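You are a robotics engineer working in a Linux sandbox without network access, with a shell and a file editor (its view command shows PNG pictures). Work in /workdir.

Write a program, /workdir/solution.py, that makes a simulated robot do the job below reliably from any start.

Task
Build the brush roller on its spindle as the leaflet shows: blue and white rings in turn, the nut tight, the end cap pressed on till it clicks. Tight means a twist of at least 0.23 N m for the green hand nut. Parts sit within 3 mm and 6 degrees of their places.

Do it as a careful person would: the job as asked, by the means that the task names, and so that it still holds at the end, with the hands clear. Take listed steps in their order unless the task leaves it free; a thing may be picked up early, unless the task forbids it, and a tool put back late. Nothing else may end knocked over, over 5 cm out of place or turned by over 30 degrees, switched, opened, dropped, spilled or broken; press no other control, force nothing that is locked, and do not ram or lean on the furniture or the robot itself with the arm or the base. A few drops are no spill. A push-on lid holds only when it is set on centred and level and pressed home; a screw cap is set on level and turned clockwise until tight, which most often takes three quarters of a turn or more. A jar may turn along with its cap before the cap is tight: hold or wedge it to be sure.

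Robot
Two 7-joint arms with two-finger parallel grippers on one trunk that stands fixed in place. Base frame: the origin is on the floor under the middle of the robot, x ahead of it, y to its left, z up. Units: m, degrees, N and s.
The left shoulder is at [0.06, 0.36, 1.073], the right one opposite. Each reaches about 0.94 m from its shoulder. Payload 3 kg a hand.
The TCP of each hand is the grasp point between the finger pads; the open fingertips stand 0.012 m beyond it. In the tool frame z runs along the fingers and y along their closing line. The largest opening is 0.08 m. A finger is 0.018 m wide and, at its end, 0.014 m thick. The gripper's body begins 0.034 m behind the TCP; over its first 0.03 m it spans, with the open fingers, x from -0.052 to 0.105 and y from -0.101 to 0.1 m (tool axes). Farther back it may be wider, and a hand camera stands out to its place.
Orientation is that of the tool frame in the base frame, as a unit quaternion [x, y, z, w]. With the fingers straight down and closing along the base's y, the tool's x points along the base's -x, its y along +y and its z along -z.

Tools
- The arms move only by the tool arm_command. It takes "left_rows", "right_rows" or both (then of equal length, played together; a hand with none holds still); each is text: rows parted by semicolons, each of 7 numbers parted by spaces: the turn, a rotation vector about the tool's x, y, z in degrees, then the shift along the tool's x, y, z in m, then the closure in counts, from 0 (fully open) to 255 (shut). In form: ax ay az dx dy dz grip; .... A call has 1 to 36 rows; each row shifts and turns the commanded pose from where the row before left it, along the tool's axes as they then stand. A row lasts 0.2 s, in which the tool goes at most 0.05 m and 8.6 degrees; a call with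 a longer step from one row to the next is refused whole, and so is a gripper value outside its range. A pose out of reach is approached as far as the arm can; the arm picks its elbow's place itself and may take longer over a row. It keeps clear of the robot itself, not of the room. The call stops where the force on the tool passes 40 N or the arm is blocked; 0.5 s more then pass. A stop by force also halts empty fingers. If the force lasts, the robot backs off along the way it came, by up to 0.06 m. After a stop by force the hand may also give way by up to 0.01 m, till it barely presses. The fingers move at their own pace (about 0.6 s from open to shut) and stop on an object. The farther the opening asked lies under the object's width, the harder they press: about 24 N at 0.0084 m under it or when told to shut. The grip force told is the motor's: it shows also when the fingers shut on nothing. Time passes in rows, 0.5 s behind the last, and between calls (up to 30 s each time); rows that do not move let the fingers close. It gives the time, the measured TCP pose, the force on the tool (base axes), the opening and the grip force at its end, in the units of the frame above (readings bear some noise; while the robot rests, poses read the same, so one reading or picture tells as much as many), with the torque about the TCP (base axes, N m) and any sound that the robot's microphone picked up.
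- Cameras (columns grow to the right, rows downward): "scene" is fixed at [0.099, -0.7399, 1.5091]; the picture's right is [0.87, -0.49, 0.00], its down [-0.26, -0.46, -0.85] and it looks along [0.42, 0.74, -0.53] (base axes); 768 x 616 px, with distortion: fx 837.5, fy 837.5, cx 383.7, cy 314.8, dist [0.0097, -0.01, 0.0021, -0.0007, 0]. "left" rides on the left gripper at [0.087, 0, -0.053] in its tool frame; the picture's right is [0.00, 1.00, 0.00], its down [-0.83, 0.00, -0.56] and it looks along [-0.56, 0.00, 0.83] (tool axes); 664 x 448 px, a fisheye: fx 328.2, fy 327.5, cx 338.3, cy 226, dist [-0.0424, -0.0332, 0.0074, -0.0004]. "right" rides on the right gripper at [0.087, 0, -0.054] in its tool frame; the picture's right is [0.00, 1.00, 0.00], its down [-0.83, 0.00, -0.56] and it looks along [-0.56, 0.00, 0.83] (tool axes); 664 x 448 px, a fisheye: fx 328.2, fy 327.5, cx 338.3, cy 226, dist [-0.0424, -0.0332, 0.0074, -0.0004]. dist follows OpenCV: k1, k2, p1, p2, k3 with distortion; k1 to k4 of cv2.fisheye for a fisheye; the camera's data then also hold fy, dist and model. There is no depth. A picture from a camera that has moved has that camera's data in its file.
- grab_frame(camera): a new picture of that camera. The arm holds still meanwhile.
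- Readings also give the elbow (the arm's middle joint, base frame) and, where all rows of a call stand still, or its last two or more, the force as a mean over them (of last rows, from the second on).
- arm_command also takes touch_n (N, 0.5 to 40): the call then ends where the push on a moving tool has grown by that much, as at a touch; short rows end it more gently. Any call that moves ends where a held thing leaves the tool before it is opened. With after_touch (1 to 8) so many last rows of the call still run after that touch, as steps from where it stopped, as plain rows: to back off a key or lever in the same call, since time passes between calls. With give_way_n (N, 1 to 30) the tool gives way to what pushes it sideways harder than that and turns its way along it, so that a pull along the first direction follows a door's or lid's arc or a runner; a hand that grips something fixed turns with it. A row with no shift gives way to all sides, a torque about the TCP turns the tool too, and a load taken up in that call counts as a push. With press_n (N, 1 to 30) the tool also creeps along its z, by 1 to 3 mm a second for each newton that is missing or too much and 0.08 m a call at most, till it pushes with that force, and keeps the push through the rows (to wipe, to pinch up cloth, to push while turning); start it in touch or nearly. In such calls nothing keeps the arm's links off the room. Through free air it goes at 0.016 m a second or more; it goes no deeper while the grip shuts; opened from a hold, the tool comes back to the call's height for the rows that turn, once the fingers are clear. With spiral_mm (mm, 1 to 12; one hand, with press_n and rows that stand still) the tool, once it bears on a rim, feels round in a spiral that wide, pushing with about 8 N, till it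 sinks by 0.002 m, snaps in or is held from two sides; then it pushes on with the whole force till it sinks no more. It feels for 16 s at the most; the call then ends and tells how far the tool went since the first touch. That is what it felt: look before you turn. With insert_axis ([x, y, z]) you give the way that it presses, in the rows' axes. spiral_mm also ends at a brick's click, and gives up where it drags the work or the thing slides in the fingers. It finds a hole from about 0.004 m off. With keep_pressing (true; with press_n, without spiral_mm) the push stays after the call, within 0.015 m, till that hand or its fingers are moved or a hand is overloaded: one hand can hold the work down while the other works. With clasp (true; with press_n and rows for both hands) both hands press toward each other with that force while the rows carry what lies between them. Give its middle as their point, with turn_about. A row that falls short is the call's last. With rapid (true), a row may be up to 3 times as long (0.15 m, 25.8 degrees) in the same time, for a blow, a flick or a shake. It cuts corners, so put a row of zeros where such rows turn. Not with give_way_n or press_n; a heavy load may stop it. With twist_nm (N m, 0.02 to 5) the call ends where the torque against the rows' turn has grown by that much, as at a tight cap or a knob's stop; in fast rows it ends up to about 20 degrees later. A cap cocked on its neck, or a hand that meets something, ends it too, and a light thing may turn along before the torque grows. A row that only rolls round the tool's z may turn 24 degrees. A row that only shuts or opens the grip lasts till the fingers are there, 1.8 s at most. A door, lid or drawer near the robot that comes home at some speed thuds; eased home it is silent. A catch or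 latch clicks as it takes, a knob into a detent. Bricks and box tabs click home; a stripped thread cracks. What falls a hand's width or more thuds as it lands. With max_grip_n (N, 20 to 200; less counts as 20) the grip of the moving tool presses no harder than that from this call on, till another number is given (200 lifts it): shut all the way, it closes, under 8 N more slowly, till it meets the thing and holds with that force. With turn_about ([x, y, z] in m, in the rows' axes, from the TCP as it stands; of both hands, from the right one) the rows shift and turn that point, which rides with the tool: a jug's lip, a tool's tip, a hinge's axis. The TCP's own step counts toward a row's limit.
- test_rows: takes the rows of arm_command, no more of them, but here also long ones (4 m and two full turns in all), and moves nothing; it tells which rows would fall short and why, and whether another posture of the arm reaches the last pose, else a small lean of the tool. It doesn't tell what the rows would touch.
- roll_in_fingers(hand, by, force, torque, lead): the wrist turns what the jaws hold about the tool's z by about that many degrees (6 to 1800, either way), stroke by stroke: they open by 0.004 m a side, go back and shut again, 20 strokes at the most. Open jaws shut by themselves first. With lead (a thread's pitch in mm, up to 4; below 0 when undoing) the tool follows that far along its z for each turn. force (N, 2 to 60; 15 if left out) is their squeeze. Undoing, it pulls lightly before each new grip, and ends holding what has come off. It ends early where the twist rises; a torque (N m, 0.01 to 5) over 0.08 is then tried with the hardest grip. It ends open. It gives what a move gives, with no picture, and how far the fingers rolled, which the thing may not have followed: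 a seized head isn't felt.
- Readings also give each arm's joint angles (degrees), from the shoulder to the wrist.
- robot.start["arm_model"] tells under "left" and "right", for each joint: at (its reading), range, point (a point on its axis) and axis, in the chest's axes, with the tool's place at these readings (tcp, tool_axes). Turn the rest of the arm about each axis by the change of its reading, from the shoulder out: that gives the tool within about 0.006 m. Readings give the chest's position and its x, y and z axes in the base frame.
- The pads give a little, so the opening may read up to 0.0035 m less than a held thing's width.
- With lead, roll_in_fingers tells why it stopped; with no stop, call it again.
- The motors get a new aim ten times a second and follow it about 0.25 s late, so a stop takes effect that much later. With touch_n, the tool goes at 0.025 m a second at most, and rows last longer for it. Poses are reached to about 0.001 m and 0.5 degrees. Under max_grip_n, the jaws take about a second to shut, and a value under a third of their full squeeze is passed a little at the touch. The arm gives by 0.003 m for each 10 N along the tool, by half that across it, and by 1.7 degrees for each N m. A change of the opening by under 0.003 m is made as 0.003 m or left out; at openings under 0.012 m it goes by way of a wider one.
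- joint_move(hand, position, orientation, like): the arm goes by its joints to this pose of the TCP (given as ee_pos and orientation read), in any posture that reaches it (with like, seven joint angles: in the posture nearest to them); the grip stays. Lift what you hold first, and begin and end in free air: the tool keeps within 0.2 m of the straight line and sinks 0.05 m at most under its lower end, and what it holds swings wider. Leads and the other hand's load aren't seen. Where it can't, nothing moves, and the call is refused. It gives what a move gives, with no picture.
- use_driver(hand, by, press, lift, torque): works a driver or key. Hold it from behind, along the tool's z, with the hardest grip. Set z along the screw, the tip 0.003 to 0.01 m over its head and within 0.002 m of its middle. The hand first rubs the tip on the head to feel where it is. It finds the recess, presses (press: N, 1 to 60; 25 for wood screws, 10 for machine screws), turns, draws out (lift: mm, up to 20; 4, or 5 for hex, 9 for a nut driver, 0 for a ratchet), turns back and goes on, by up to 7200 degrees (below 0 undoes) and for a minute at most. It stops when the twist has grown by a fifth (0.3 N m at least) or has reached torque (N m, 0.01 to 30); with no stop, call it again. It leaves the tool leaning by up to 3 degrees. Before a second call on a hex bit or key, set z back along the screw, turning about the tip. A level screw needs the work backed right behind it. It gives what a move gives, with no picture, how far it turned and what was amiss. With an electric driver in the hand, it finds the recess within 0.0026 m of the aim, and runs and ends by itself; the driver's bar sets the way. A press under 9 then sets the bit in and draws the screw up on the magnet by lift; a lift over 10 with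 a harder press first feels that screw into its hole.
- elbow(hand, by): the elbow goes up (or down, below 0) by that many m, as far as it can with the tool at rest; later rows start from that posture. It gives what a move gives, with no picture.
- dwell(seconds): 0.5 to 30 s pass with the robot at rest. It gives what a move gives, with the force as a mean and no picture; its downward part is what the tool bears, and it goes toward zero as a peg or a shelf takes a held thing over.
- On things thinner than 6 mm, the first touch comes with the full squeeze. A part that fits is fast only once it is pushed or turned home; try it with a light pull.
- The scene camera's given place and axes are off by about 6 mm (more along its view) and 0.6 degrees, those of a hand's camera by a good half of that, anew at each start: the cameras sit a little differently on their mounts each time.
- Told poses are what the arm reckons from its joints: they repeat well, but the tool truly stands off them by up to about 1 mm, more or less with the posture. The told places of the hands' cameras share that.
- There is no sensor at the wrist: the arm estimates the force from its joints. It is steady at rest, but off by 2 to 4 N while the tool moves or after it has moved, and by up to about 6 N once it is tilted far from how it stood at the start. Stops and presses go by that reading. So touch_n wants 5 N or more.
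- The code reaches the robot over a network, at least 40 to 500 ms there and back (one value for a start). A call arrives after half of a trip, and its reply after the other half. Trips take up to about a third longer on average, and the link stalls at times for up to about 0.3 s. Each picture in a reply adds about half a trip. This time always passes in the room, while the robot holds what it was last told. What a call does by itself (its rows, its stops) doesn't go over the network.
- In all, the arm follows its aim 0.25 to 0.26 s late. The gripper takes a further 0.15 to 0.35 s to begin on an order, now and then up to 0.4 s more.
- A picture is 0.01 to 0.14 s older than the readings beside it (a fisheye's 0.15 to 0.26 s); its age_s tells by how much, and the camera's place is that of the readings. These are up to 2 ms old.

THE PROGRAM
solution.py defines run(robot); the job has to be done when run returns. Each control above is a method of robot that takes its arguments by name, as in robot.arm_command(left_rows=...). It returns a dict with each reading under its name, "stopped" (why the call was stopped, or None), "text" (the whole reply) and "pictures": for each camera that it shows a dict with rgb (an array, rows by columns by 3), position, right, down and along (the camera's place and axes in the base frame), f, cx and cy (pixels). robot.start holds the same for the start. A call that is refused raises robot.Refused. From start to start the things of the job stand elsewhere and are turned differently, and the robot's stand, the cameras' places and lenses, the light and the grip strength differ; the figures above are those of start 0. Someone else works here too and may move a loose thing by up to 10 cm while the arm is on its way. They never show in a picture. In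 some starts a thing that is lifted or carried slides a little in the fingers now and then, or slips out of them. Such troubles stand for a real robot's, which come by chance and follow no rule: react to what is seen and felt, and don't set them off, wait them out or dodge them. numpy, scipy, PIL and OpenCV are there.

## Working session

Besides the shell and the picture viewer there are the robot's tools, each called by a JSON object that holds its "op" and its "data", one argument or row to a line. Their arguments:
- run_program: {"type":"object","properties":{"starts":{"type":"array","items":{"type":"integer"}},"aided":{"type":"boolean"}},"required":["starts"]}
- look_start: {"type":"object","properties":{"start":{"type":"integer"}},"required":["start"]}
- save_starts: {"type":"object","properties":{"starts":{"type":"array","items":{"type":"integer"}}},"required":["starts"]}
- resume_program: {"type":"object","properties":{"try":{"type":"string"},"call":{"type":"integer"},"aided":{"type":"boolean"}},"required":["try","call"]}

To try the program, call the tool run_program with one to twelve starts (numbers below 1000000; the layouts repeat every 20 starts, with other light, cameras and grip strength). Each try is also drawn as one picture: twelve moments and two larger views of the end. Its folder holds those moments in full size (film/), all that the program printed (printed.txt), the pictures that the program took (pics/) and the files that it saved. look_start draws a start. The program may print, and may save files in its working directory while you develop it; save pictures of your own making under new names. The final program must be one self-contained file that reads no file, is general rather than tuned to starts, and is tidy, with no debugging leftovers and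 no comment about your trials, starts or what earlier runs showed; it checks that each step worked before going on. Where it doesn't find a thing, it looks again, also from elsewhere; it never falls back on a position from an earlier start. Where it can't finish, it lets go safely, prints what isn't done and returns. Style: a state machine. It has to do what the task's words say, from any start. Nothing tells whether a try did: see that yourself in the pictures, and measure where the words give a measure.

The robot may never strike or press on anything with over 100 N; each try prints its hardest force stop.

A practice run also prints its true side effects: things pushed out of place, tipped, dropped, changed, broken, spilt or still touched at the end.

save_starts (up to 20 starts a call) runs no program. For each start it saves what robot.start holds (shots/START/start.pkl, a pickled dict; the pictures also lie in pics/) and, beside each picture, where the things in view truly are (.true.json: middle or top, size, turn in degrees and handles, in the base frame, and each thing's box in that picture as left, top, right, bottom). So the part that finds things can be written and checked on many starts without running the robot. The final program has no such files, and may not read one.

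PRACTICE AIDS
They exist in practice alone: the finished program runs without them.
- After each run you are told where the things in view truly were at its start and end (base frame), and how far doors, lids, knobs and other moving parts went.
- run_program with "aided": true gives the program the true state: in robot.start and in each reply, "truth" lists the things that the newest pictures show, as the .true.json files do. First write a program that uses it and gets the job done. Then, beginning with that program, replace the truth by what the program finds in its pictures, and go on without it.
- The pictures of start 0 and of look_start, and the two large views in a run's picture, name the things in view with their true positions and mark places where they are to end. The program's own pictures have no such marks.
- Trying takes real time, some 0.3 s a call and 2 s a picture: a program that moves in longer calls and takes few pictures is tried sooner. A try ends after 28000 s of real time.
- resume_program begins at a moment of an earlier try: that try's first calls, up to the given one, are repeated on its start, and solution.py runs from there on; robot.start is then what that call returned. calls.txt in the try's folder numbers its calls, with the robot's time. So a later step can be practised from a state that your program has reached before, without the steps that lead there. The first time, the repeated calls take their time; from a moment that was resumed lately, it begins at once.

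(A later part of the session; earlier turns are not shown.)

View /workdir/dev/v.png

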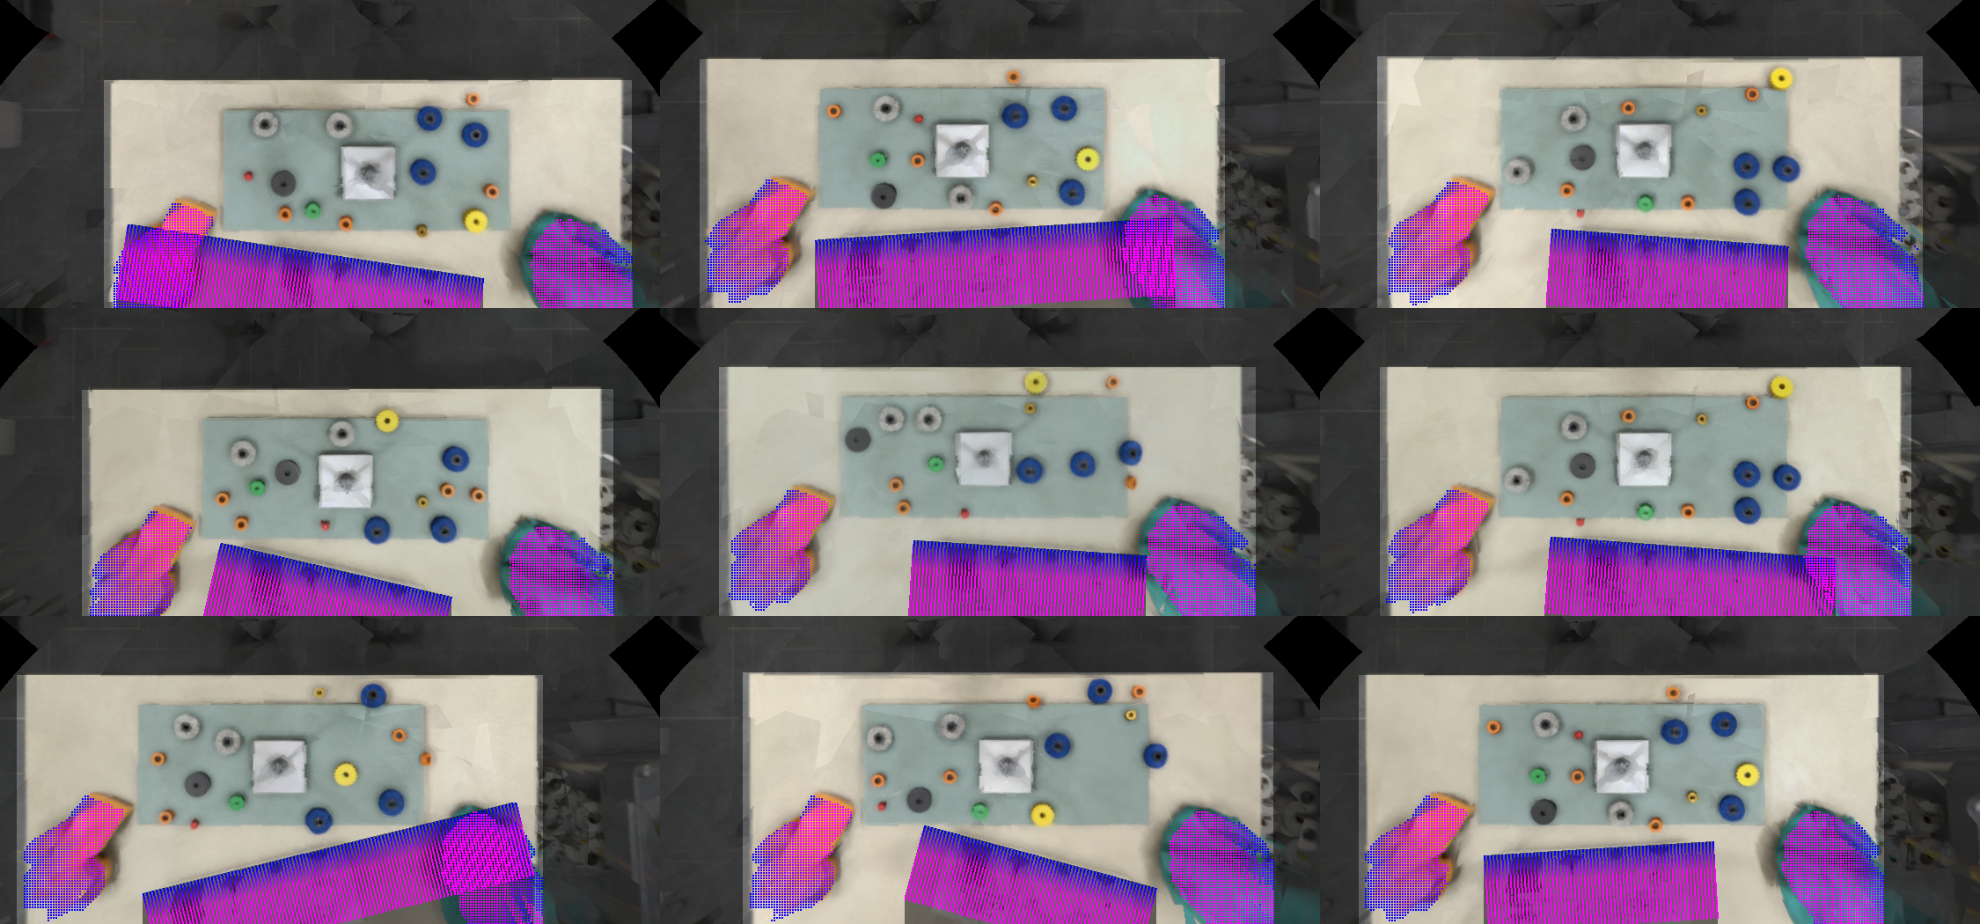

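```bash
cd /workdir; ls dev dev/src runs; wc -l dev/src/*; cat dev/src/a_head.py dev/src/b_view.py
```

```text
dev:
base.py
cam.py
data.py
e1.py
e2.py
e3.py
e4.py
e5.py
e6.py
kin.py
l1.png
l2.png
rec.py
scene_a.png
scene_b.png
scene_c.png
sph.py
src
t1.py
t10.py
t11.py
t12.py
t2.py
t3.py
t4.py
t5.py
t6.py
t7.py
t8.py
t9.py
t_cal.py
t_hard.py
t_plan.py
truth.py
v.png

dev/src:
a_head.py
b_view.py
b_vz_fit.py
c_motion.py
c_survey.py

runs:
002_start12
003_start0
004_start5
005_start9
006_start20
006_start26
006_start31
006_start37
007_start1
007_start11
007_start12
008_start40
008_start43
008_start46
008_start57
  141 dev/src/a_head.py
  141 dev/src/b_view.py
  220 dev/src/b_vz_fit.py
  311 dev/src/c_motion.py
  172 dev/src/c_survey.py
  985 total
"""Builds the brush roller on its spindle.

A state machine: survey the table with the hand cameras, then for each part in the
leaflet's order find it, grasp it, thread it on the spindle, fasten it and check it.
Lengths are metres, angles degrees, poses are in the robot's base frame.
"""
from collections import namedtuple
from dataclasses import dataclass, field, replace

import cv2
import numpy as np
from scipy.optimize import least_squares
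from scipy.spatial import cKDTree
from scipy.spatial.transform import Rotation

# ---------------------------------------------------------------- the kit

# bore: half its width; chamfers and recess (of the rim behind the face): at the bottom and at the top
Shape = namedtuple("Shape", "label radius height bore keyed chamfers recess hub lobes ripple hues",
                   defaults=(False, (0.0002, 0.0002), (0.0, 0.0), 0.0, 0, 0.0, None))
SHAPES = {
    "cog": Shape("yellow drive cog", 0.0259, 0.012, 0.0064, True, recess=(0.0011, 0.0003), lobes=20, ripple=0.0014,
                 hues=(42, 70)),
    "blue": Shape("blue brush ring", 0.0276, 0.016, 0.0064, True, recess=(0.0013, 0.001), hub=0.0126, hues=(205, 245)),
    "white": Shape("white brush ring", 0.0276, 0.016, 0.0064, True, recess=(0.0017, 0.0005), hub=0.0126),
    "spacer": Shape("orange spacer", 0.0143, 0.012, 0.0074, False, (0.0006, 0.0004), (0.0007, 0.0), hues=(13, 35)),
    "disc": Shape("black guard disc", 0.0277, 0.009, 0.0064, True),
    "bush": Shape("brass bush", 0.0117, 0.012, 0.0042, False, (0.0006, 0.0004), (0.0006, 0.0), hues=(35, 62)),
    "nut": Shape("green hand nut", 0.0177, 0.015, 0.0039, False, (0.0008, 0.0006), (0.0035, 0.0), lobes=8,
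                 ripple=0.0014, hues=(110, 155)),
    "cap": Shape("red end cap", 0.0082, 0.015, 0.0, False, (0.0002, 0.0015), (0.0005, 0.0), hues=(-20, 13)),
}
ORDER = ("cog", "blue", "spacer", "white", "spacer", "blue", "spacer", "white",
         "spacer", "blue", "disc", "bush", "nut", "cap")

BOARD_HALF = np.array([0.14, 0.33])
BOARD_THICKNESS = 0.010
PLATE_HALF = 0.06
PLATE_TOP, COLLAR_TOP, SHOULDER, TIP = 0.012, 0.036, 0.187, 0.223  # over the stand's foot
COLLAR_RADIUS, SHAFT_FLATS, STUD_RADIUS = 0.018, 0.006, 0.004

# ---------------------------------------------------------------- the gripper

FINGERTIP, PALM, FINGER_HALF, FINGER_THICKNESS, MAX_OPENING = 0.012, 0.034, 0.009, 0.014, 0.08

UP = np.array([0.0, 0.0, 1.0])
FINGERS_DOWN = np.diag([-1.0, 1.0, -1.0])


# ---------------------------------------------------------------- geometry

def unit(v):
    v = np.asarray(v, float)
    return v / (np.linalg.norm(v, axis=-1, keepdims=True) + 1e-12)


def turn(rotvec):
    return cv2.Rodrigues(np.asarray(rotvec, float).reshape(3, 1))[0]


def rotvec(R):
    return Rotation.from_matrix(R).as_rotvec()


def about_z(degrees):
    return turn(UP * np.radians(degrees))


def swing(a, b):
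    """The shortest rotation that takes direction a to direction b."""
    axis = np.cross(a, b)
    if np.linalg.norm(axis) < 1e-9 and a @ b < 0:
        axis = np.cross(a, [0.6, 0.8, 0.1])
    return turn(unit(axis) * np.arccos(np.clip(a @ b, -1, 1)))


def angle(a, b):
    return float(np.degrees(np.arccos(np.clip(unit(a) @ unit(b), -1, 1))))


def wrap(degrees, period=360.0):
    return (degrees + period / 2) % period - period / 2


def bearing(v):
    return float(np.degrees(np.arctan2(v[1], v[0])))


def pointing_down(yaw, lean=0.0):
    """Tool axes with the fingers down; a positive lean raises the camera's side."""
    return about_z(yaw) @ FINGERS_DOWN @ turn([0, np.radians(lean), 0])


def between(pose_a, pose_b, step, step_degrees):
    """Poses along the straight way from a to b, without a itself."""
    (pa, Ra), (pb, Rb) = pose_a, pose_b
    w = rotvec(Ra.T @ Rb)
    n = int(max(1, np.ceil(np.linalg.norm(pb - pa) / step),
                np.ceil(np.degrees(np.linalg.norm(w)) / step_degrees)))
    return [(pa + (pb - pa) * i / n, Ra @ turn(w * i / n)) for i in range(1, n + 1)]


@dataclass(eq=False)
class Part:
    """A part's pose: the third column of axes is its axis, the first points at a bore's corner."""
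    kind: str
    centre: np.ndarray
    axes: np.ndarray = field(default_factory=lambda: np.eye(3))
    quality: float = 0.0

    @property
    def shape(self):
        return SHAPES[self.kind]

    @property
    def axis(self):
        return self.axes[:, 2]

    @property
    def half_rise(self):
        """Half of its extent in height."""
        upright = abs(self.axis[2])
        return self.shape.height / 2 * upright + self.shape.radius * np.sqrt(max(0, 1 - upright ** 2))

    def seen_from(self, p, R):
        return replace(self, centre=R.T @ (self.centre - p), axes=R.T @ self.axes)

    def carried_to(self, p, R):
        return replace(self, centre=p + R @ self.centre, axes=R @ self.axes)


@dataclass
class Stand:
    """The spindle stand; yaw points at a corner of the hexagonal shaft."""
    foot: np.ndarray
    yaw: float

    def at(self, height):
        return self.foot + UP * height


# ---------------------------------------------------------------- pictures

OPPONENTS = np.array([[1 / 3, 1.2, 0.6], [1 / 3, -1.2, 0.6], [1 / 3, 0, -1.2]], np.float32)


class View:
    """A hand camera's picture with its fisheye model and its corrected pose."""

    def __init__(self, picture, mount, tool, opening):
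        self.rgb = np.asarray(picture["rgb"])
        self.focal = np.array([picture["f"], picture["fy"]], float)
        self.middle = np.array([picture["cx"], picture["cy"]], float)
        self.dist = np.array(picture["dist"], float)
        told = Rotation.from_matrix(np.array([picture["right"], picture["down"], picture["along"]]).T).as_matrix()
        self.told = np.array(picture["position"], float), told
        self.tool, self.opening = tool, opening
        self.gain = np.ones(3)
        self._slopes = {}
        self.remount(mount)

    def remount(self, mount):
        self.origin = self.told[0] + self.told[1] @ mount[:3]
        self.R = self.told[1] @ turn(mount[3:])

    def _stretch(self, theta):
        t, k = theta * theta, self.dist
        return 1 + t * (k[0] + t * (k[1] + t * (k[2] + t * k[3])))

    def project(self, points):
        q = (points - self.origin) @ self.R
        r = np.hypot(q[..., 0], q[..., 1]) + 1e-12
        theta = np.minimum(np.arctan2(r, q[..., 2]), 1.5)
        return q[..., :2] * (theta * self._stretch(theta) / r)[..., None] * self.focal + self.middle

    def local_rays(self, pixels):
        m = (np.asarray(pixels, float) - self.middle) / self.focal
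        bent = np.linalg.norm(m, axis=-1) + 1e-12
        theta = bent
        for _ in range(12):
            theta = bent / self._stretch(theta)
        return np.concatenate([m * (np.sin(theta) / bent)[..., None], np.cos(theta)[..., None]], -1)

    def rays(self, pixels):
        return self.local_rays(pixels) @ self.R.T

    def sees(self, points):
        """Which points fall in the picture, clear of the gripper's own fingers and body."""
        u, v = np.moveaxis(self.project(points), -1, 0)
        rows, columns = self.rgb.shape[:2]
        inside = (u > 2) & (u < columns - 3) & (v > 2) & (v < rows - 3)
        return inside & self.is_open(unit(points - self.origin), np.linalg.norm(points - self.origin, axis=-1))

    def is_open(self, rays, reach=1.0):
        """Which rays lie within the lens's circle and pass the gripper on their way."""
        p, R = self.tool
        d, o = rays @ R, (self.origin - p) @ R
        free = rays @ self.R[:, 2] > np.cos(np.radians(53))
        for x in (-FINGER_HALF - 0.003, FINGER_HALF + 0.003):
            way = (x - o[0]) / np.minimum(d[..., 0], -1e-6)
            at = o + d * way[..., None]
            out, z = np.abs(at[..., 1]) - self.opening / 2, at[..., 2]
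            finger = (z < FINGERTIP + 0.004) & (out > -0.003) & (out < FINGER_THICKNESS + 0.004 + 0.8 * np.maximum(0, -z))
            free &= (way > reach - 0.016) | ~finger & (z > -PALM + 0.008)
        return free

    def open_mask(self):
        rows, columns = self.rgb.shape[:2]
        return self.is_open(self.rays(np.mgrid[0:columns, 0:rows].T))

    def colours(self, points):
        """The white-balanced colours at a list or a grid of points."""
        pixels = self.project(points).astype(np.float32).reshape(len(points), -1, 2)
        found = cv2.remap(cv2.GaussianBlur(self.rgb, (0, 0), 0.8), pixels, None, cv2.INTER_LINEAR)
        return (found * self.gain).astype(np.float32).reshape(points.shape)

    def edge_strength(self, pixels, normals, blur):
        """How plainly, from 0 to 1, the colour changes across the normals at these pixels."""
        if blur not in self._slopes:
            shade = np.log(self.rgb.astype(np.float32) + 20) @ OPPONENTS
            shade = cv2.GaussianBlur(shade, (0, 0), blur) * np.hypot(blur, 0.8) * 2.5
            self._slopes[blur] = [cv2.Sobel(shade, -1, *order, scale=1 / 8) for order in ((1, 0), (0, 1))]
        across, down = (cv2.remap(slope, pixels.astype(np.float32), None, cv2.INTER_LINEAR) for slope in self._slopes[blur])
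        step = across * normals[..., :1] + down * normals[..., 1:]
        step = np.sqrt(np.einsum("...i,...i->...", step, step))
        return step / (step + 0.5)


# ---------------------------------------------------------------- calibrating the cameras

def matched_rays(views):
    """Features seen in two views: the views' numbers and the two rays in the cameras' axes."""
    sift, matcher = cv2.SIFT_create(contrastThreshold=0.02, enable_precise_upscale=True), cv2.BFMatcher()
    features = []
    for view in views:
        grey = cv2.cvtColor(view.rgb, cv2.COLOR_RGB2GRAY)
        keys, marks = sift.detectAndCompute(grey, cv2.erode(view.open_mask().astype(np.uint8), np.ones((7, 7))))
        features.append((view.local_rays(np.array([key.pt for key in keys]).reshape(-1, 2)), marks))
    pairs = []
    for a, (rays_a, marks_a) in enumerate(features):
        for b, (rays_b, marks_b) in enumerate(features[:a]):
            if min(len(rays_a), len(rays_b)) < 10:
                continue
            normal = unit(np.cross(views[b].origin - views[a].origin, rays_a @ views[a].R.T))
            allowed = np.abs(normal @ views[b].R @ rays_b.T) < 0.04
            for best in matcher.knnMatch(marks_a, marks_b, k=2, mask=allowed.astype(np.uint8)):
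                if len(best) == 2 and best[0].distance < min(0.7 * best[1].distance, 260):
                    pairs.append([a, b, *rays_a[best[0].queryIdx], *rays_b[best[0].trainIdx]])
    return np.array(pairs).reshape(-1, 8)


def triangulate(views, pairs):
    """Where the paired rays meet, by what angle they miss each other, and the angle between them."""
    origins, axes = np.array([v.origin for v in views]), np.array([v.R for v in views])
    a, b = pairs[:, 0].astype(int), pairs[:, 1].astype(int)
    da, db = np.einsum("nij,nj->ni", axes[a], pairs[:, 2:5]), np.einsum("nij,nj->ni", axes[b], pairs[:, 5:8])
    base, normal = origins[b] - origins[a], np.cross(da, db)
    spread = np.linalg.norm(normal, axis=1) + 1e-9
    depth = np.sum(np.cross(base, db) * normal, 1) / spread ** 2
    lever = np.hypot(np.linalg.norm(np.cross(base, da), axis=1), np.linalg.norm(np.cross(base, db), axis=1))
    return origins[a] + da * depth[:, None], np.sum(base * normal, 1) / lever, np.where(depth > 0.05, spread, 0)


def calibrate(views):
    """Finds how a hand's camera truly sits on its mount; also gives the points that it saw."""
    pairs = matched_rays(views)
    pairs = pairs[triangulate(views, pairs)[2] > 0.03]
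    usual = np.array([0.003] * 3 + [0.005] * 3)

    def misses(mount):
        for view in views:
            view.remount(mount)
        return np.r_[triangulate(views, pairs)[1] / 0.001, 0.5 * mount / usual]

    mount = np.zeros(6)
    for scale in (6.0, 2.0, 0.8):
        mount = least_squares(misses, mount, loss="cauchy", f_scale=scale, x_scale=usual).x
    fits = np.abs(misses(mount)[:-6]) < 1.5
    points, _, spread = triangulate(views, pairs)
    return mount, points[fits & (spread > 0.2)]
```

```bash
cd /workdir; cat dev/src/b_vz_fit.py dev/src/c_survey.py
```

```text
# ---------------------------------------------------------------- fitting outlines to edges
# An outline is an array of short strokes (two points each) with a weight for each stroke.

def rim_strokes(radius, z, count=48):
    """Strokes round the z axis; radius may be a function of the angle."""
    a = (np.arange(count)[:, None] + [0.45, 0.55]) * 2 * np.pi / count
    r = radius(a) if callable(radius) else radius
    return np.stack([r * np.cos(a), r * np.sin(a), np.full_like(a, z)], -1)


def line_strokes(a, b, count):
    share = (np.arange(count)[:, None] + [0.45, 0.55]) / count
    return np.asarray(a) + share[..., None] * np.subtract(b, a)


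def hexagon(flats):
    return lambda a: flats / np.cos(a % (np.pi / 3) - np.pi / 6)


def joined(pieces):
    return (np.concatenate([strokes for strokes, _ in pieces]),
            np.concatenate([np.broadcast_to(weight, len(strokes)) for strokes, weight in pieces]))


def flanks(radius, bottom, top, eye, count):
    """The two lines along which an upright cylinder meets the background."""
    half = np.arccos(min(1.0, radius / np.hypot(eye[0], eye[1])))
    angles = np.arctan2(eye[1], eye[0]) + np.array([half, -half])
    return np.concatenate([line_strokes([x, y, bottom], [x, y, top], count)
                           for x, y in zip(radius * np.cos(angles), radius * np.sin(angles))])


def turned_rims(profile, eye, ripple=lambda a: 0.0, count=48):
    """The rims of a turned body that the eye sees; its profile lists radius and height from the bottom up."""
    normals = [(0, -1)] + [(z1 - z0, r0 - r1) for (r0, z0), (r1, z1) in zip(profile, profile[1:])] + [(0, 1)]
    pieces = []
    for i, (radius, z) in enumerate(profile):
        strokes = rim_strokes(lambda a: radius - ripple(a), z, count)
        to_eye = eye - strokes[:, 0]
        outward = np.sum(unit(strokes[:, 0, :2]) * to_eye[:, :2], axis=1)
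        below, above = (n[0] * outward + n[1] * to_eye[:, 2] > 0 for n in normals[i:i + 2])
        pieces.append((strokes, np.where(below != above, 1.0, 0.15 * below) * 48 / count))
    return pieces


def part_outline(part, eye, detailed=True, phase=0.0):
    """Without detail, lobes and hexagons are taken as circles; phase is the angle at which a lobe lies."""
    shape, eye = part.shape, (eye - part.centre) @ part.axes
    r, (low, high) = shape.radius, shape.chamfers
    bottom, top = shape.recess[0] - shape.height / 2, shape.height / 2 - shape.recess[1]
    pieces = turned_rims([(r - low, bottom), (r, bottom + low), (r, top - high), (r - high, top)], eye,
                         lambda a: shape.ripple * (1 - detailed * np.cos(shape.lobes * (a - phase))) / 2,
                         max(48, 6 * shape.lobes))
    pieces.append((flanks(r - shape.ripple / 4, bottom + low, top - high, eye, 6), min(1.0, 0.7 * shape.height / r)))
    face, facing = np.copysign(shape.height / 2, eye[2]), float(abs(eye[2]) - top > 0.2 * np.linalg.norm(eye))
    if shape.hub:
        pieces = [(strokes, weight * 0.5) for strokes, weight in pieces] + [(rim_strokes(shape.hub, face), facing)]
    if shape.bore:
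        bore = hexagon(shape.bore) if shape.keyed and detailed else shape.bore * (1.05 if shape.keyed else 1)
        pieces.append((rim_strokes(bore, face, 36), facing * (1.0 if shape.keyed else 0.5)))
    strokes, weights = joined(pieces)
    return strokes @ part.axes.T + part.centre, weights


def climb(score, root, rounds=8, crowd=120):
    """A cross-entropy search from zero for the best score; root spans the first trials."""
    rng, mean, cover = np.random.default_rng(0), np.zeros(len(root)), root @ root.T
    for _ in range(rounds):
        steps = rng.standard_normal((crowd, len(root))) @ np.linalg.cholesky(cover).T
        steps[0] = 0
        best = steps[np.argsort(-score(mean + steps))[:12]]
        mean = mean + best.mean(0)
        cover = 0.25 * cover + 0.75 * (np.atleast_2d(np.cov(best.T)) + 0.3 * np.outer(best.mean(0), best.mean(0)))
    return mean


def traced(outline, x, view):
    """The strokes that a view shows: which they are, and their pixels, normals and weights."""
    strokes, weights = outline(x, view)
    shown = (weights > 0) & view.sees(strokes[:, 0])
    ends = view.project(strokes[shown])
    return shown, ends[:, 0], unit(ends[:, 1] - ends[:, 0])[:, ::-1] * [1, -1], weights[shown]


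def edge_score(outline, x, views, blur):
    total = weight = 0.0
    for view in views:
        shown, pixels, normals, weights = traced(outline, x, view)
        if shown.any():
            total += view.edge_strength(pixels[None], normals, blur)[0] @ weights
            weight += weights.sum()
    return total / max(weight, 20.0)


def fit_edges(outline, x, spread, views, blurs, near=False, pull=0.003, anchor=None):
    """Adjusts the numbers x, each by about its spread, till outline(x, view) lies on the pictures' edges.

    The pictures are blurred less at each step; near says that x is right to a pixel or two already.
    """
    x, spread = np.array(x, float), np.array(spread, float)
    anchor = x if anchor is None else np.array(anchor, float)
    for step, blur in enumerate(blurs):
        traces = []
        for view in views:
            shown, pixels, normals, weights = traced(outline, x, view)
            if shown.any():
                moved = [view.project(outline(x + nudge, view)[0][shown, 0]) for nudge in np.diag(spread) * 0.01]
                traces.append((view, pixels, normals.astype(np.float32), weights, (np.array(moved) - pixels) * 100))
        if not traces:
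            break
        total = max(sum(trace[3].sum() for trace in traces), 20.0)
        root = np.eye(len(x))
        if step or near:
            across = np.hstack([np.sum(slopes * normals, -1) * np.sqrt(weights) for _, _, normals, weights, slopes in traces])
            root = np.linalg.cholesky(np.linalg.inv(across @ across.T / total / (0.4 + 0.6 * blur) ** 2 + root))

        def score(trials):
            found = sum(view.edge_strength(pixels + np.tensordot(trials, slopes, 1), normals, blur) @ weights
                        for view, pixels, normals, weights, slopes in traces)
            return found / total - pull * np.sum((trials + (x - anchor) / spread) ** 2, axis=1)

        x = x + climb(score, root, crowd=120 if step or near else 240) * spread
    return x, edge_score(outline, x, views, blurs[-1])


def base_frame(view):
    return np.zeros(3), np.eye(3)


def tool_frame(view):
    return view.tool


def fit_hexagon(part, views, frame):
    """Turns the part about its axis till its first axis points at a corner of its bore."""
    spins = np.arange(-30, 30, 1.5)
    slack = np.mgrid[-1:2, -1:2, -1:2].reshape(3, -1, 1, 1, 1) * 0.6
    scores = np.zeros(len(spins))
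    for view in views:
        seen = part.carried_to(*frame(view))
        face = np.copysign(part.shape.height / 2, (view.origin - seen.centre) @ seen.axis)
        strokes = rim_strokes(hexagon(part.shape.bore), face, 48)
        ends = view.project(np.array([strokes @ (seen.axes @ about_z(spin)).T for spin in spins]) + seen.centre)
        normals = unit(ends[:, :, 1] - ends[:, :, 0])[..., ::-1] * [1, -1]
        pixels = ends[:, :, 0] + slack[0] * [1, 0] + slack[1] * [0, 1] + slack[2] * normals
        strength = view.edge_strength(pixels.reshape(-1, 48, 2), np.tile(normals, (len(pixels), 1, 1)), 0.7)
        scores += np.sqrt(strength).mean(1).reshape(-1, len(spins)).max(0)
    peak = np.maximum(0, scores - np.percentile(scores, 60))
    return replace(part, axes=part.axes @ turn(UP * np.angle(peak @ np.exp(6j * np.radians(spins))) / 6))


def fit_part(part, views, shifts, tilts, frame=base_frame):
    """Refines a part's pose; shifts and tilts list the vectors by about which it may move and turn.

    frame gives, for each view, the frame in which the part's pose is told.
    """
    shape = part.shape
    moves = np.array([[*shift, 0, 0, 0] for shift in shifts] + [[0, 0, 0, *np.radians(tilt)] for tilt in tilts])
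    axes, count = part.axes, len(moves)

    def posed(x):
        move = x[:count] @ moves
        return replace(part, centre=part.centre + move[:3], axes=turn(move[3:]) @ axes)

    def outline(x, view):
        return part_outline(posed(x).carried_to(*frame(view)), view.origin, len(x) > count, x[-1])

    x = np.r_[fit_edges(outline, np.zeros(count), np.ones(count), views, (4, 2, 1.2))[0], 0.0]
    if shape.keyed:
        axes = turn(x[:count] @ moves[:, 3:]).T @ fit_hexagon(posed(x), views, frame).axes
    if shape.lobes:
        x = max((np.r_[x[:count], phase] for phase in np.arange(8) * np.pi / 4 / shape.lobes),
                key=lambda trial: edge_score(outline, trial, views, 1.2))
    x, quality = fit_edges(outline, x, np.r_[np.ones(count), 0.05], views, (1.2, 0.7), True,
                           anchor=np.r_[np.zeros(count), x[-1]])
    part = replace(posed(x), quality=quality)
    return fit_hexagon(part, views, frame) if shape.keyed else part


def slab_outline(stand, half, bottom, top, eye):
    """The rim of a rectangular slab."""
    axes = about_z(stand.yaw)
    eye = (eye - stand.foot) @ axes
    corners = np.array([[1, 1, 0], [-1, 1, 0], [-1, -1, 0], [1, -1, 0]]) * np.r_[half, 0]
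    pieces = []
    for a, b in zip(corners, np.roll(corners, -1, 0)):
        facing = (eye - a) @ (a + b) > 0
        pieces += [(line_strokes(a + UP * top, b + UP * top, 24), 0.3 if facing else 1.0),
                   (line_strokes(a + UP * bottom, b + UP * bottom, 24), float(facing))]
    strokes, weights = joined(pieces)
    return strokes @ axes.T + stand.foot, weights


def spindle_outline(stand, eye, bare_from):
    """The stud and the hexagonal shaft, from the height bare_from upwards."""
    axes = about_z(stand.yaw)
    eye = (eye - stand.foot) @ axes
    neck = TIP - 0.003
    rims = turned_rims([(STUD_RADIUS, SHOULDER), (STUD_RADIUS, neck), (STUD_RADIUS - 0.001, TIP)], eye, count=24)
    pieces = [(strokes, weights * 0.5) for strokes, weights in rims[1:]]
    bottom = max(bare_from, SHOULDER + 0.002)
    pieces.append((flanks(STUD_RADIUS, bottom, neck, eye, 20), min(1.0, (neck - bottom) / 0.015)))
    if bare_from < SHOULDER - 0.01:
        for a in np.radians(np.arange(0, 360, 60)):
            corner = np.array([np.cos(a), np.sin(a), 0]) * SHAFT_FLATS / np.cos(np.pi / 6)
            left, right = (np.array([np.cos(b), np.sin(b), 0]) @ (eye - corner) > 0 for b in (a - np.pi / 6, a + np.pi / 6))
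            line = line_strokes(corner + UP * max(bare_from, SHOULDER - 0.05), corner + UP * (SHOULDER - 0.004), 16)
            pieces.append((line, min(1.0, (SHOULDER - bare_from) / 0.05) * (0.7 if left != right else 0.25 * left)))
    strokes, weights = joined(pieces)
    return strokes @ axes.T + stand.foot, weights


def fit_spindle(stand, views, bare_from, spread=0.002):
    def outline(x, view):
        return spindle_outline(Stand(x, stand.yaw), view.origin, bare_from)

    foot, quality = fit_edges(outline, stand.foot, [spread, spread, 0.0015], views, (2.5, 1.2, 0.7))
    return Stand(foot, stand.yaw), quality




# ---------------------------------------------------------------- surveying the table

CELL = 0.002
PLAN = np.dstack(np.mgrid[0.3:1.0:CELL, -0.7:0.8:CELL])
BOARD_COLOUR = np.array([143.0, 158.0, 152.0])
BOARD_TINT, TABLE_TINT, WHITE_TINT, BLACK_TINT = TINTS = np.array([[-0.10, -0.04], [0.035, -0.115], [0.01, -0.04], [0, 0.01]])


def at_height(plan, z):
    return np.dstack([plan, np.broadcast_to(z, plan.shape[:2])])


def plan_picture(views, points, hides=None):
    """The median colour of each point over the views that show it; NaN where none does."""
    layers = np.array([view.colours(points) for view in views])
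    for layer, view in zip(layers, views):
        layer[~view.sees(points) | (hides(view.origin, points) if hides else False)] = np.nan
    middle = np.isfinite(layers).sum(0, keepdims=True) // 2
    return np.take_along_axis(np.sort(layers, axis=0), middle, 0)[0]


def tint(colours):
    """Red and blue against green, whatever the brightness."""
    shade = np.log(colours + 3)
    return shade[..., [0, 2]] - shade[..., [1]]


def hue_and_saturation(colours):
    hsv = cv2.cvtColor(np.nan_to_num(colours).reshape(-1, 1, 3), cv2.COLOR_RGB2HSV).reshape(colours.shape)
    return hsv[..., 0], hsv[..., 1]


def colour_of(kind, colours):
    """Which of the colours are those of a kind of part; kind None stands for the bare board or table."""
    hue, saturation = hue_and_saturation(colours)
    if kind and SHAPES[kind].hues:
        low, high = SHAPES[kind].hues
        return ((hue - low) % 360 < high - low) & (saturation > 0.28)
    distances = np.linalg.norm(tint(np.nan_to_num(colours))[..., None, :] - TINTS, axis=-1)
    return np.isfinite(colours[..., 0]) & (distances.min(-1) < 0.1) & ((distances.argmin(-1) >= 2) == bool(kind))


def balance(view, board):
    """Sets a view's white balance by the board."""
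    points = board.foot + np.mgrid[-1:1:40j, -1:1:90j, 0:1].reshape(3, -1).T * np.r_[BOARD_HALF - 0.01, 0] @ about_z(board.yaw).T
    points = points[view.sees(points)]
    if len(points) > 200:
        view.gain = view.gain * BOARD_COLOUR / np.median(view.colours(points), axis=0)


def find_rectangle(picture, plan, half, period):
    """Where, and how turned, a rectangle stands out most from the picture round it."""
    cell = plan[1, 0, 0] - plan[0, 0, 0]
    reach = int((np.linalg.norm(half) + 0.02) / cell)
    offsets = at_height(np.dstack(np.mgrid[-reach:reach + 1, -reach:reach + 1]) * cell, 0.0)
    found = []
    for yaw in np.arange(-period / 2, period / 2, 3):
        outside = rectangle_distance(offsets, 0, yaw, half)
        kernel = -np.sign(outside) * (np.abs(outside) < 0.02)
        response = cv2.filter2D(picture.astype(np.float32), -1, kernel - (kernel != 0) * kernel.sum() / np.abs(kernel).sum())
        found.append((response.max(), yaw, *plan.reshape(-1, 2)[response.argmax()]))
    _, yaw, x, y = max(found)
    return x, y, yaw


def find_board(views, height):
    plan = PLAN[::2, ::2]
    greenness = []
    for view in views:
        redness = tint(plan_picture([view], at_height(plan, height)))[..., 0]
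        greenness.append(np.nan_to_num(np.clip(np.nanmedian(redness) - redness, -0.1, 0.1)))
    x, y, yaw = find_rectangle(np.sum(greenness, axis=0), plan, BOARD_HALF, 180)

    def outline(x, view):
        return slab_outline(Stand(x[:3], x[3]), BOARD_HALF, -BOARD_THICKNESS, 0, view.origin)

    x, quality = fit_edges(outline, [x, y, height, yaw], [0.006, 0.006, 0.012, 1.5], views, (5, 2.5, 1.2, 0.7))
    return Stand(x[:3], x[3]), quality


def stand_outline(stand, eye, bare_from):
    return joined([slab_outline(stand, (PLATE_HALF, PLATE_HALF), 0, PLATE_TOP, eye), spindle_outline(stand, eye, bare_from)])


def find_stand(views, room):
    """Finds the square plate on the board, then which way the shaft's corners point."""
    plan = PLAN[::2, ::2]
    points = at_height(plan, room.board.foot[2] + PLATE_TOP)
    not_board = np.linalg.norm(tint(plan_picture(views, points)) - BOARD_TINT, axis=-1) > 0.06
    x, y, yaw = find_rectangle(not_board & (room.outside_board(points) < -0.01), plan, (PLATE_HALF, PLATE_HALF), 90)

    def outline(x, view):
        return stand_outline(Stand(np.r_[x[:2], room.board.foot[2]], x[2]), view.origin, room.stack)

    x, quality = max((fit_edges(outline, [x, y, yaw + quarter], [0.003, 0.003, 2], views, (3, 1.5, 0.7)) for quarter in (0, 90)),
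                     key=lambda fit: fit[1])
    return Stand(np.r_[x[:2], room.board.foot[2]], x[2]), quality


def leaflet_points(cloud, room):
    """Points all over the leaflet: the upright plane on which most of the raised points lie."""
    cloud = cloud[(cloud[:, 2] > room.table + 0.025) & (room.outside_board(cloud) > 0.01) & (room.outside_board(cloud) < 0.3)]
    best, rng = np.zeros(len(cloud), bool), np.random.default_rng(0)
    for _ in range(300 if len(cloud) > 20 else 0):
        a, b, c = rng.choice(cloud, 3, replace=False)
        normal = unit(np.cross(b - a, c - a))
        on_plane = np.abs((cloud - a) @ normal) < 0.004
        if 0.2 < abs(normal[2]) < 0.8 and on_plane.sum() > best.sum():
            best = on_plane
    if best.sum() < 15:
        return np.empty((0, 3))
    middle = cloud[best].mean(0)
    normal = np.linalg.svd(cloud[best] - middle, full_matrices=False)[2][2]
    sideways = unit(np.cross(UP, normal))
    rising = np.cross(normal, sideways) / np.cross(normal, sideways)[2]
    span = (cloud[best] - middle) @ sideways
    width, height = np.mgrid[span.min() - 0.07:span.max() + 0.07:0.008, room.table:room.table + 0.3:0.007].reshape(2, -1, 1)
    return middle + width * sideways + (height - middle[2]) * rising


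def cloth_points(views, picture, room):
    """Points that fill the large coloured things on the table, as high as all views allow them to be."""
    coloured = ((hue_and_saturation(picture)[1] > 0.33) & room.ground).astype(np.uint8)
    cloth = cv2.dilate(cv2.morphologyEx(coloured, cv2.MORPH_OPEN, np.ones((25, 25))), np.ones((31, 31))) & coloured
    columns = PLAN[::3, ::3][cloth[::3, ::3] > 0]
    points, standing = [np.empty((0, 3))], np.ones(len(columns), bool)
    for z in room.table + np.arange(0.004, 0.11, 0.008) if len(columns) else ():
        layer = np.c_[columns, np.full(len(columns), z)]
        standing &= sum(view.sees(layer) & (hue_and_saturation(view.colours(layer))[1] < 0.22) for view in views) < 2
        points.append(layer[standing])
    return np.vstack(points)


def map_surroundings(views, cloud, room):
    """Notes how far the table reaches, and the leaflet and the cloths on it."""
    picture = plan_picture(views, at_height(PLAN, room.table))
    bright = cv2.morphologyEx((picture.max(-1) > 135).astype(np.uint8), cv2.MORPH_OPEN, np.ones((7, 7)))
    rim = max(cv2.findContours(bright, cv2.RETR_EXTERNAL, cv2.CHAIN_APPROX_SIMPLE)[0], key=cv2.contourArea)
    top = cv2.fillConvexPoly(np.zeros_like(bright), cv2.boxPoints(cv2.minAreaRect(rim)).round().astype(np.int32), 1)
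    room.ground = cv2.erode(top, np.ones((5, 5))) > 0
    leaflet = leaflet_points(cloud, room)
    room.clutter = cKDTree(np.vstack([leaflet, cloth_points(views, picture, room)]))
    if len(leaflet):
        cells = ((leaflet[:, :2] - PLAN[0, 0]) / CELL)[:, ::-1].round().astype(np.int32)
        behind = cv2.fillConvexPoly(np.zeros_like(bright), cv2.convexHull(cells), 1)
        room.ground &= np.cumsum(behind, axis=0) == 0


def spot_parts(views, room):
    """The loose parts that the views show, roughly placed, and the cells of PLAN that they show bare."""
    floor = cv2.blur(room.floor_under(at_height(PLAN, 0.0)), (9, 9))
    points = at_height(PLAN, floor + 0.007)
    picture = plan_picture(views, points, room.spindle_hides)
    picture[~room.ground] = np.nan
    unseen = cv2.dilate(np.isnan(picture[..., 0]).astype(np.uint8), np.ones((3, 3))) > 0
    found = []
    for kind, shape in SHAPES.items():
        mask = colour_of(kind, picture) & (bool(shape.hues) | (room.outside_plate(points) > 0.008))
        mask = cv2.morphologyEx(mask.astype(np.uint8), cv2.MORPH_OPEN, np.ones((2, 2) if shape.hues else (4, 4)))
        for rim in cv2.findContours(mask, cv2.RETR_EXTERNAL, cv2.CHAIN_APPROX_NONE)[0]:
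            (column, row), sides, _ = cv2.minAreaRect(rim)
            short, long = (np.sort(sides) + 1) * CELL
            if not (1.5 * shape.radius < long < 2 * shape.radius + 1.2 * shape.height + 0.004
                    and 0.8 * shape.height < short < 2 * shape.radius + 0.009) or unseen[rim[:, 0, 1], rim[:, 0, 0]].any():
                continue
            brightness = np.nanpercentile(picture[cv2.drawContours(np.zeros_like(mask), [rim], 0, 1, -1) > 0], [15, 70])
            if shape.hues or (brightness[1] > 100 and brightness[1] > 1.4 * brightness[0]) == (kind == "white"):
                centre = np.r_[PLAN[0, 0] + (np.array([row, column]) - 0.5) * CELL, 0]
                found.append(Part(kind, centre + UP * (room.floor_under(centre) + shape.height / 2)))
    return found, colour_of(None, picture)
```

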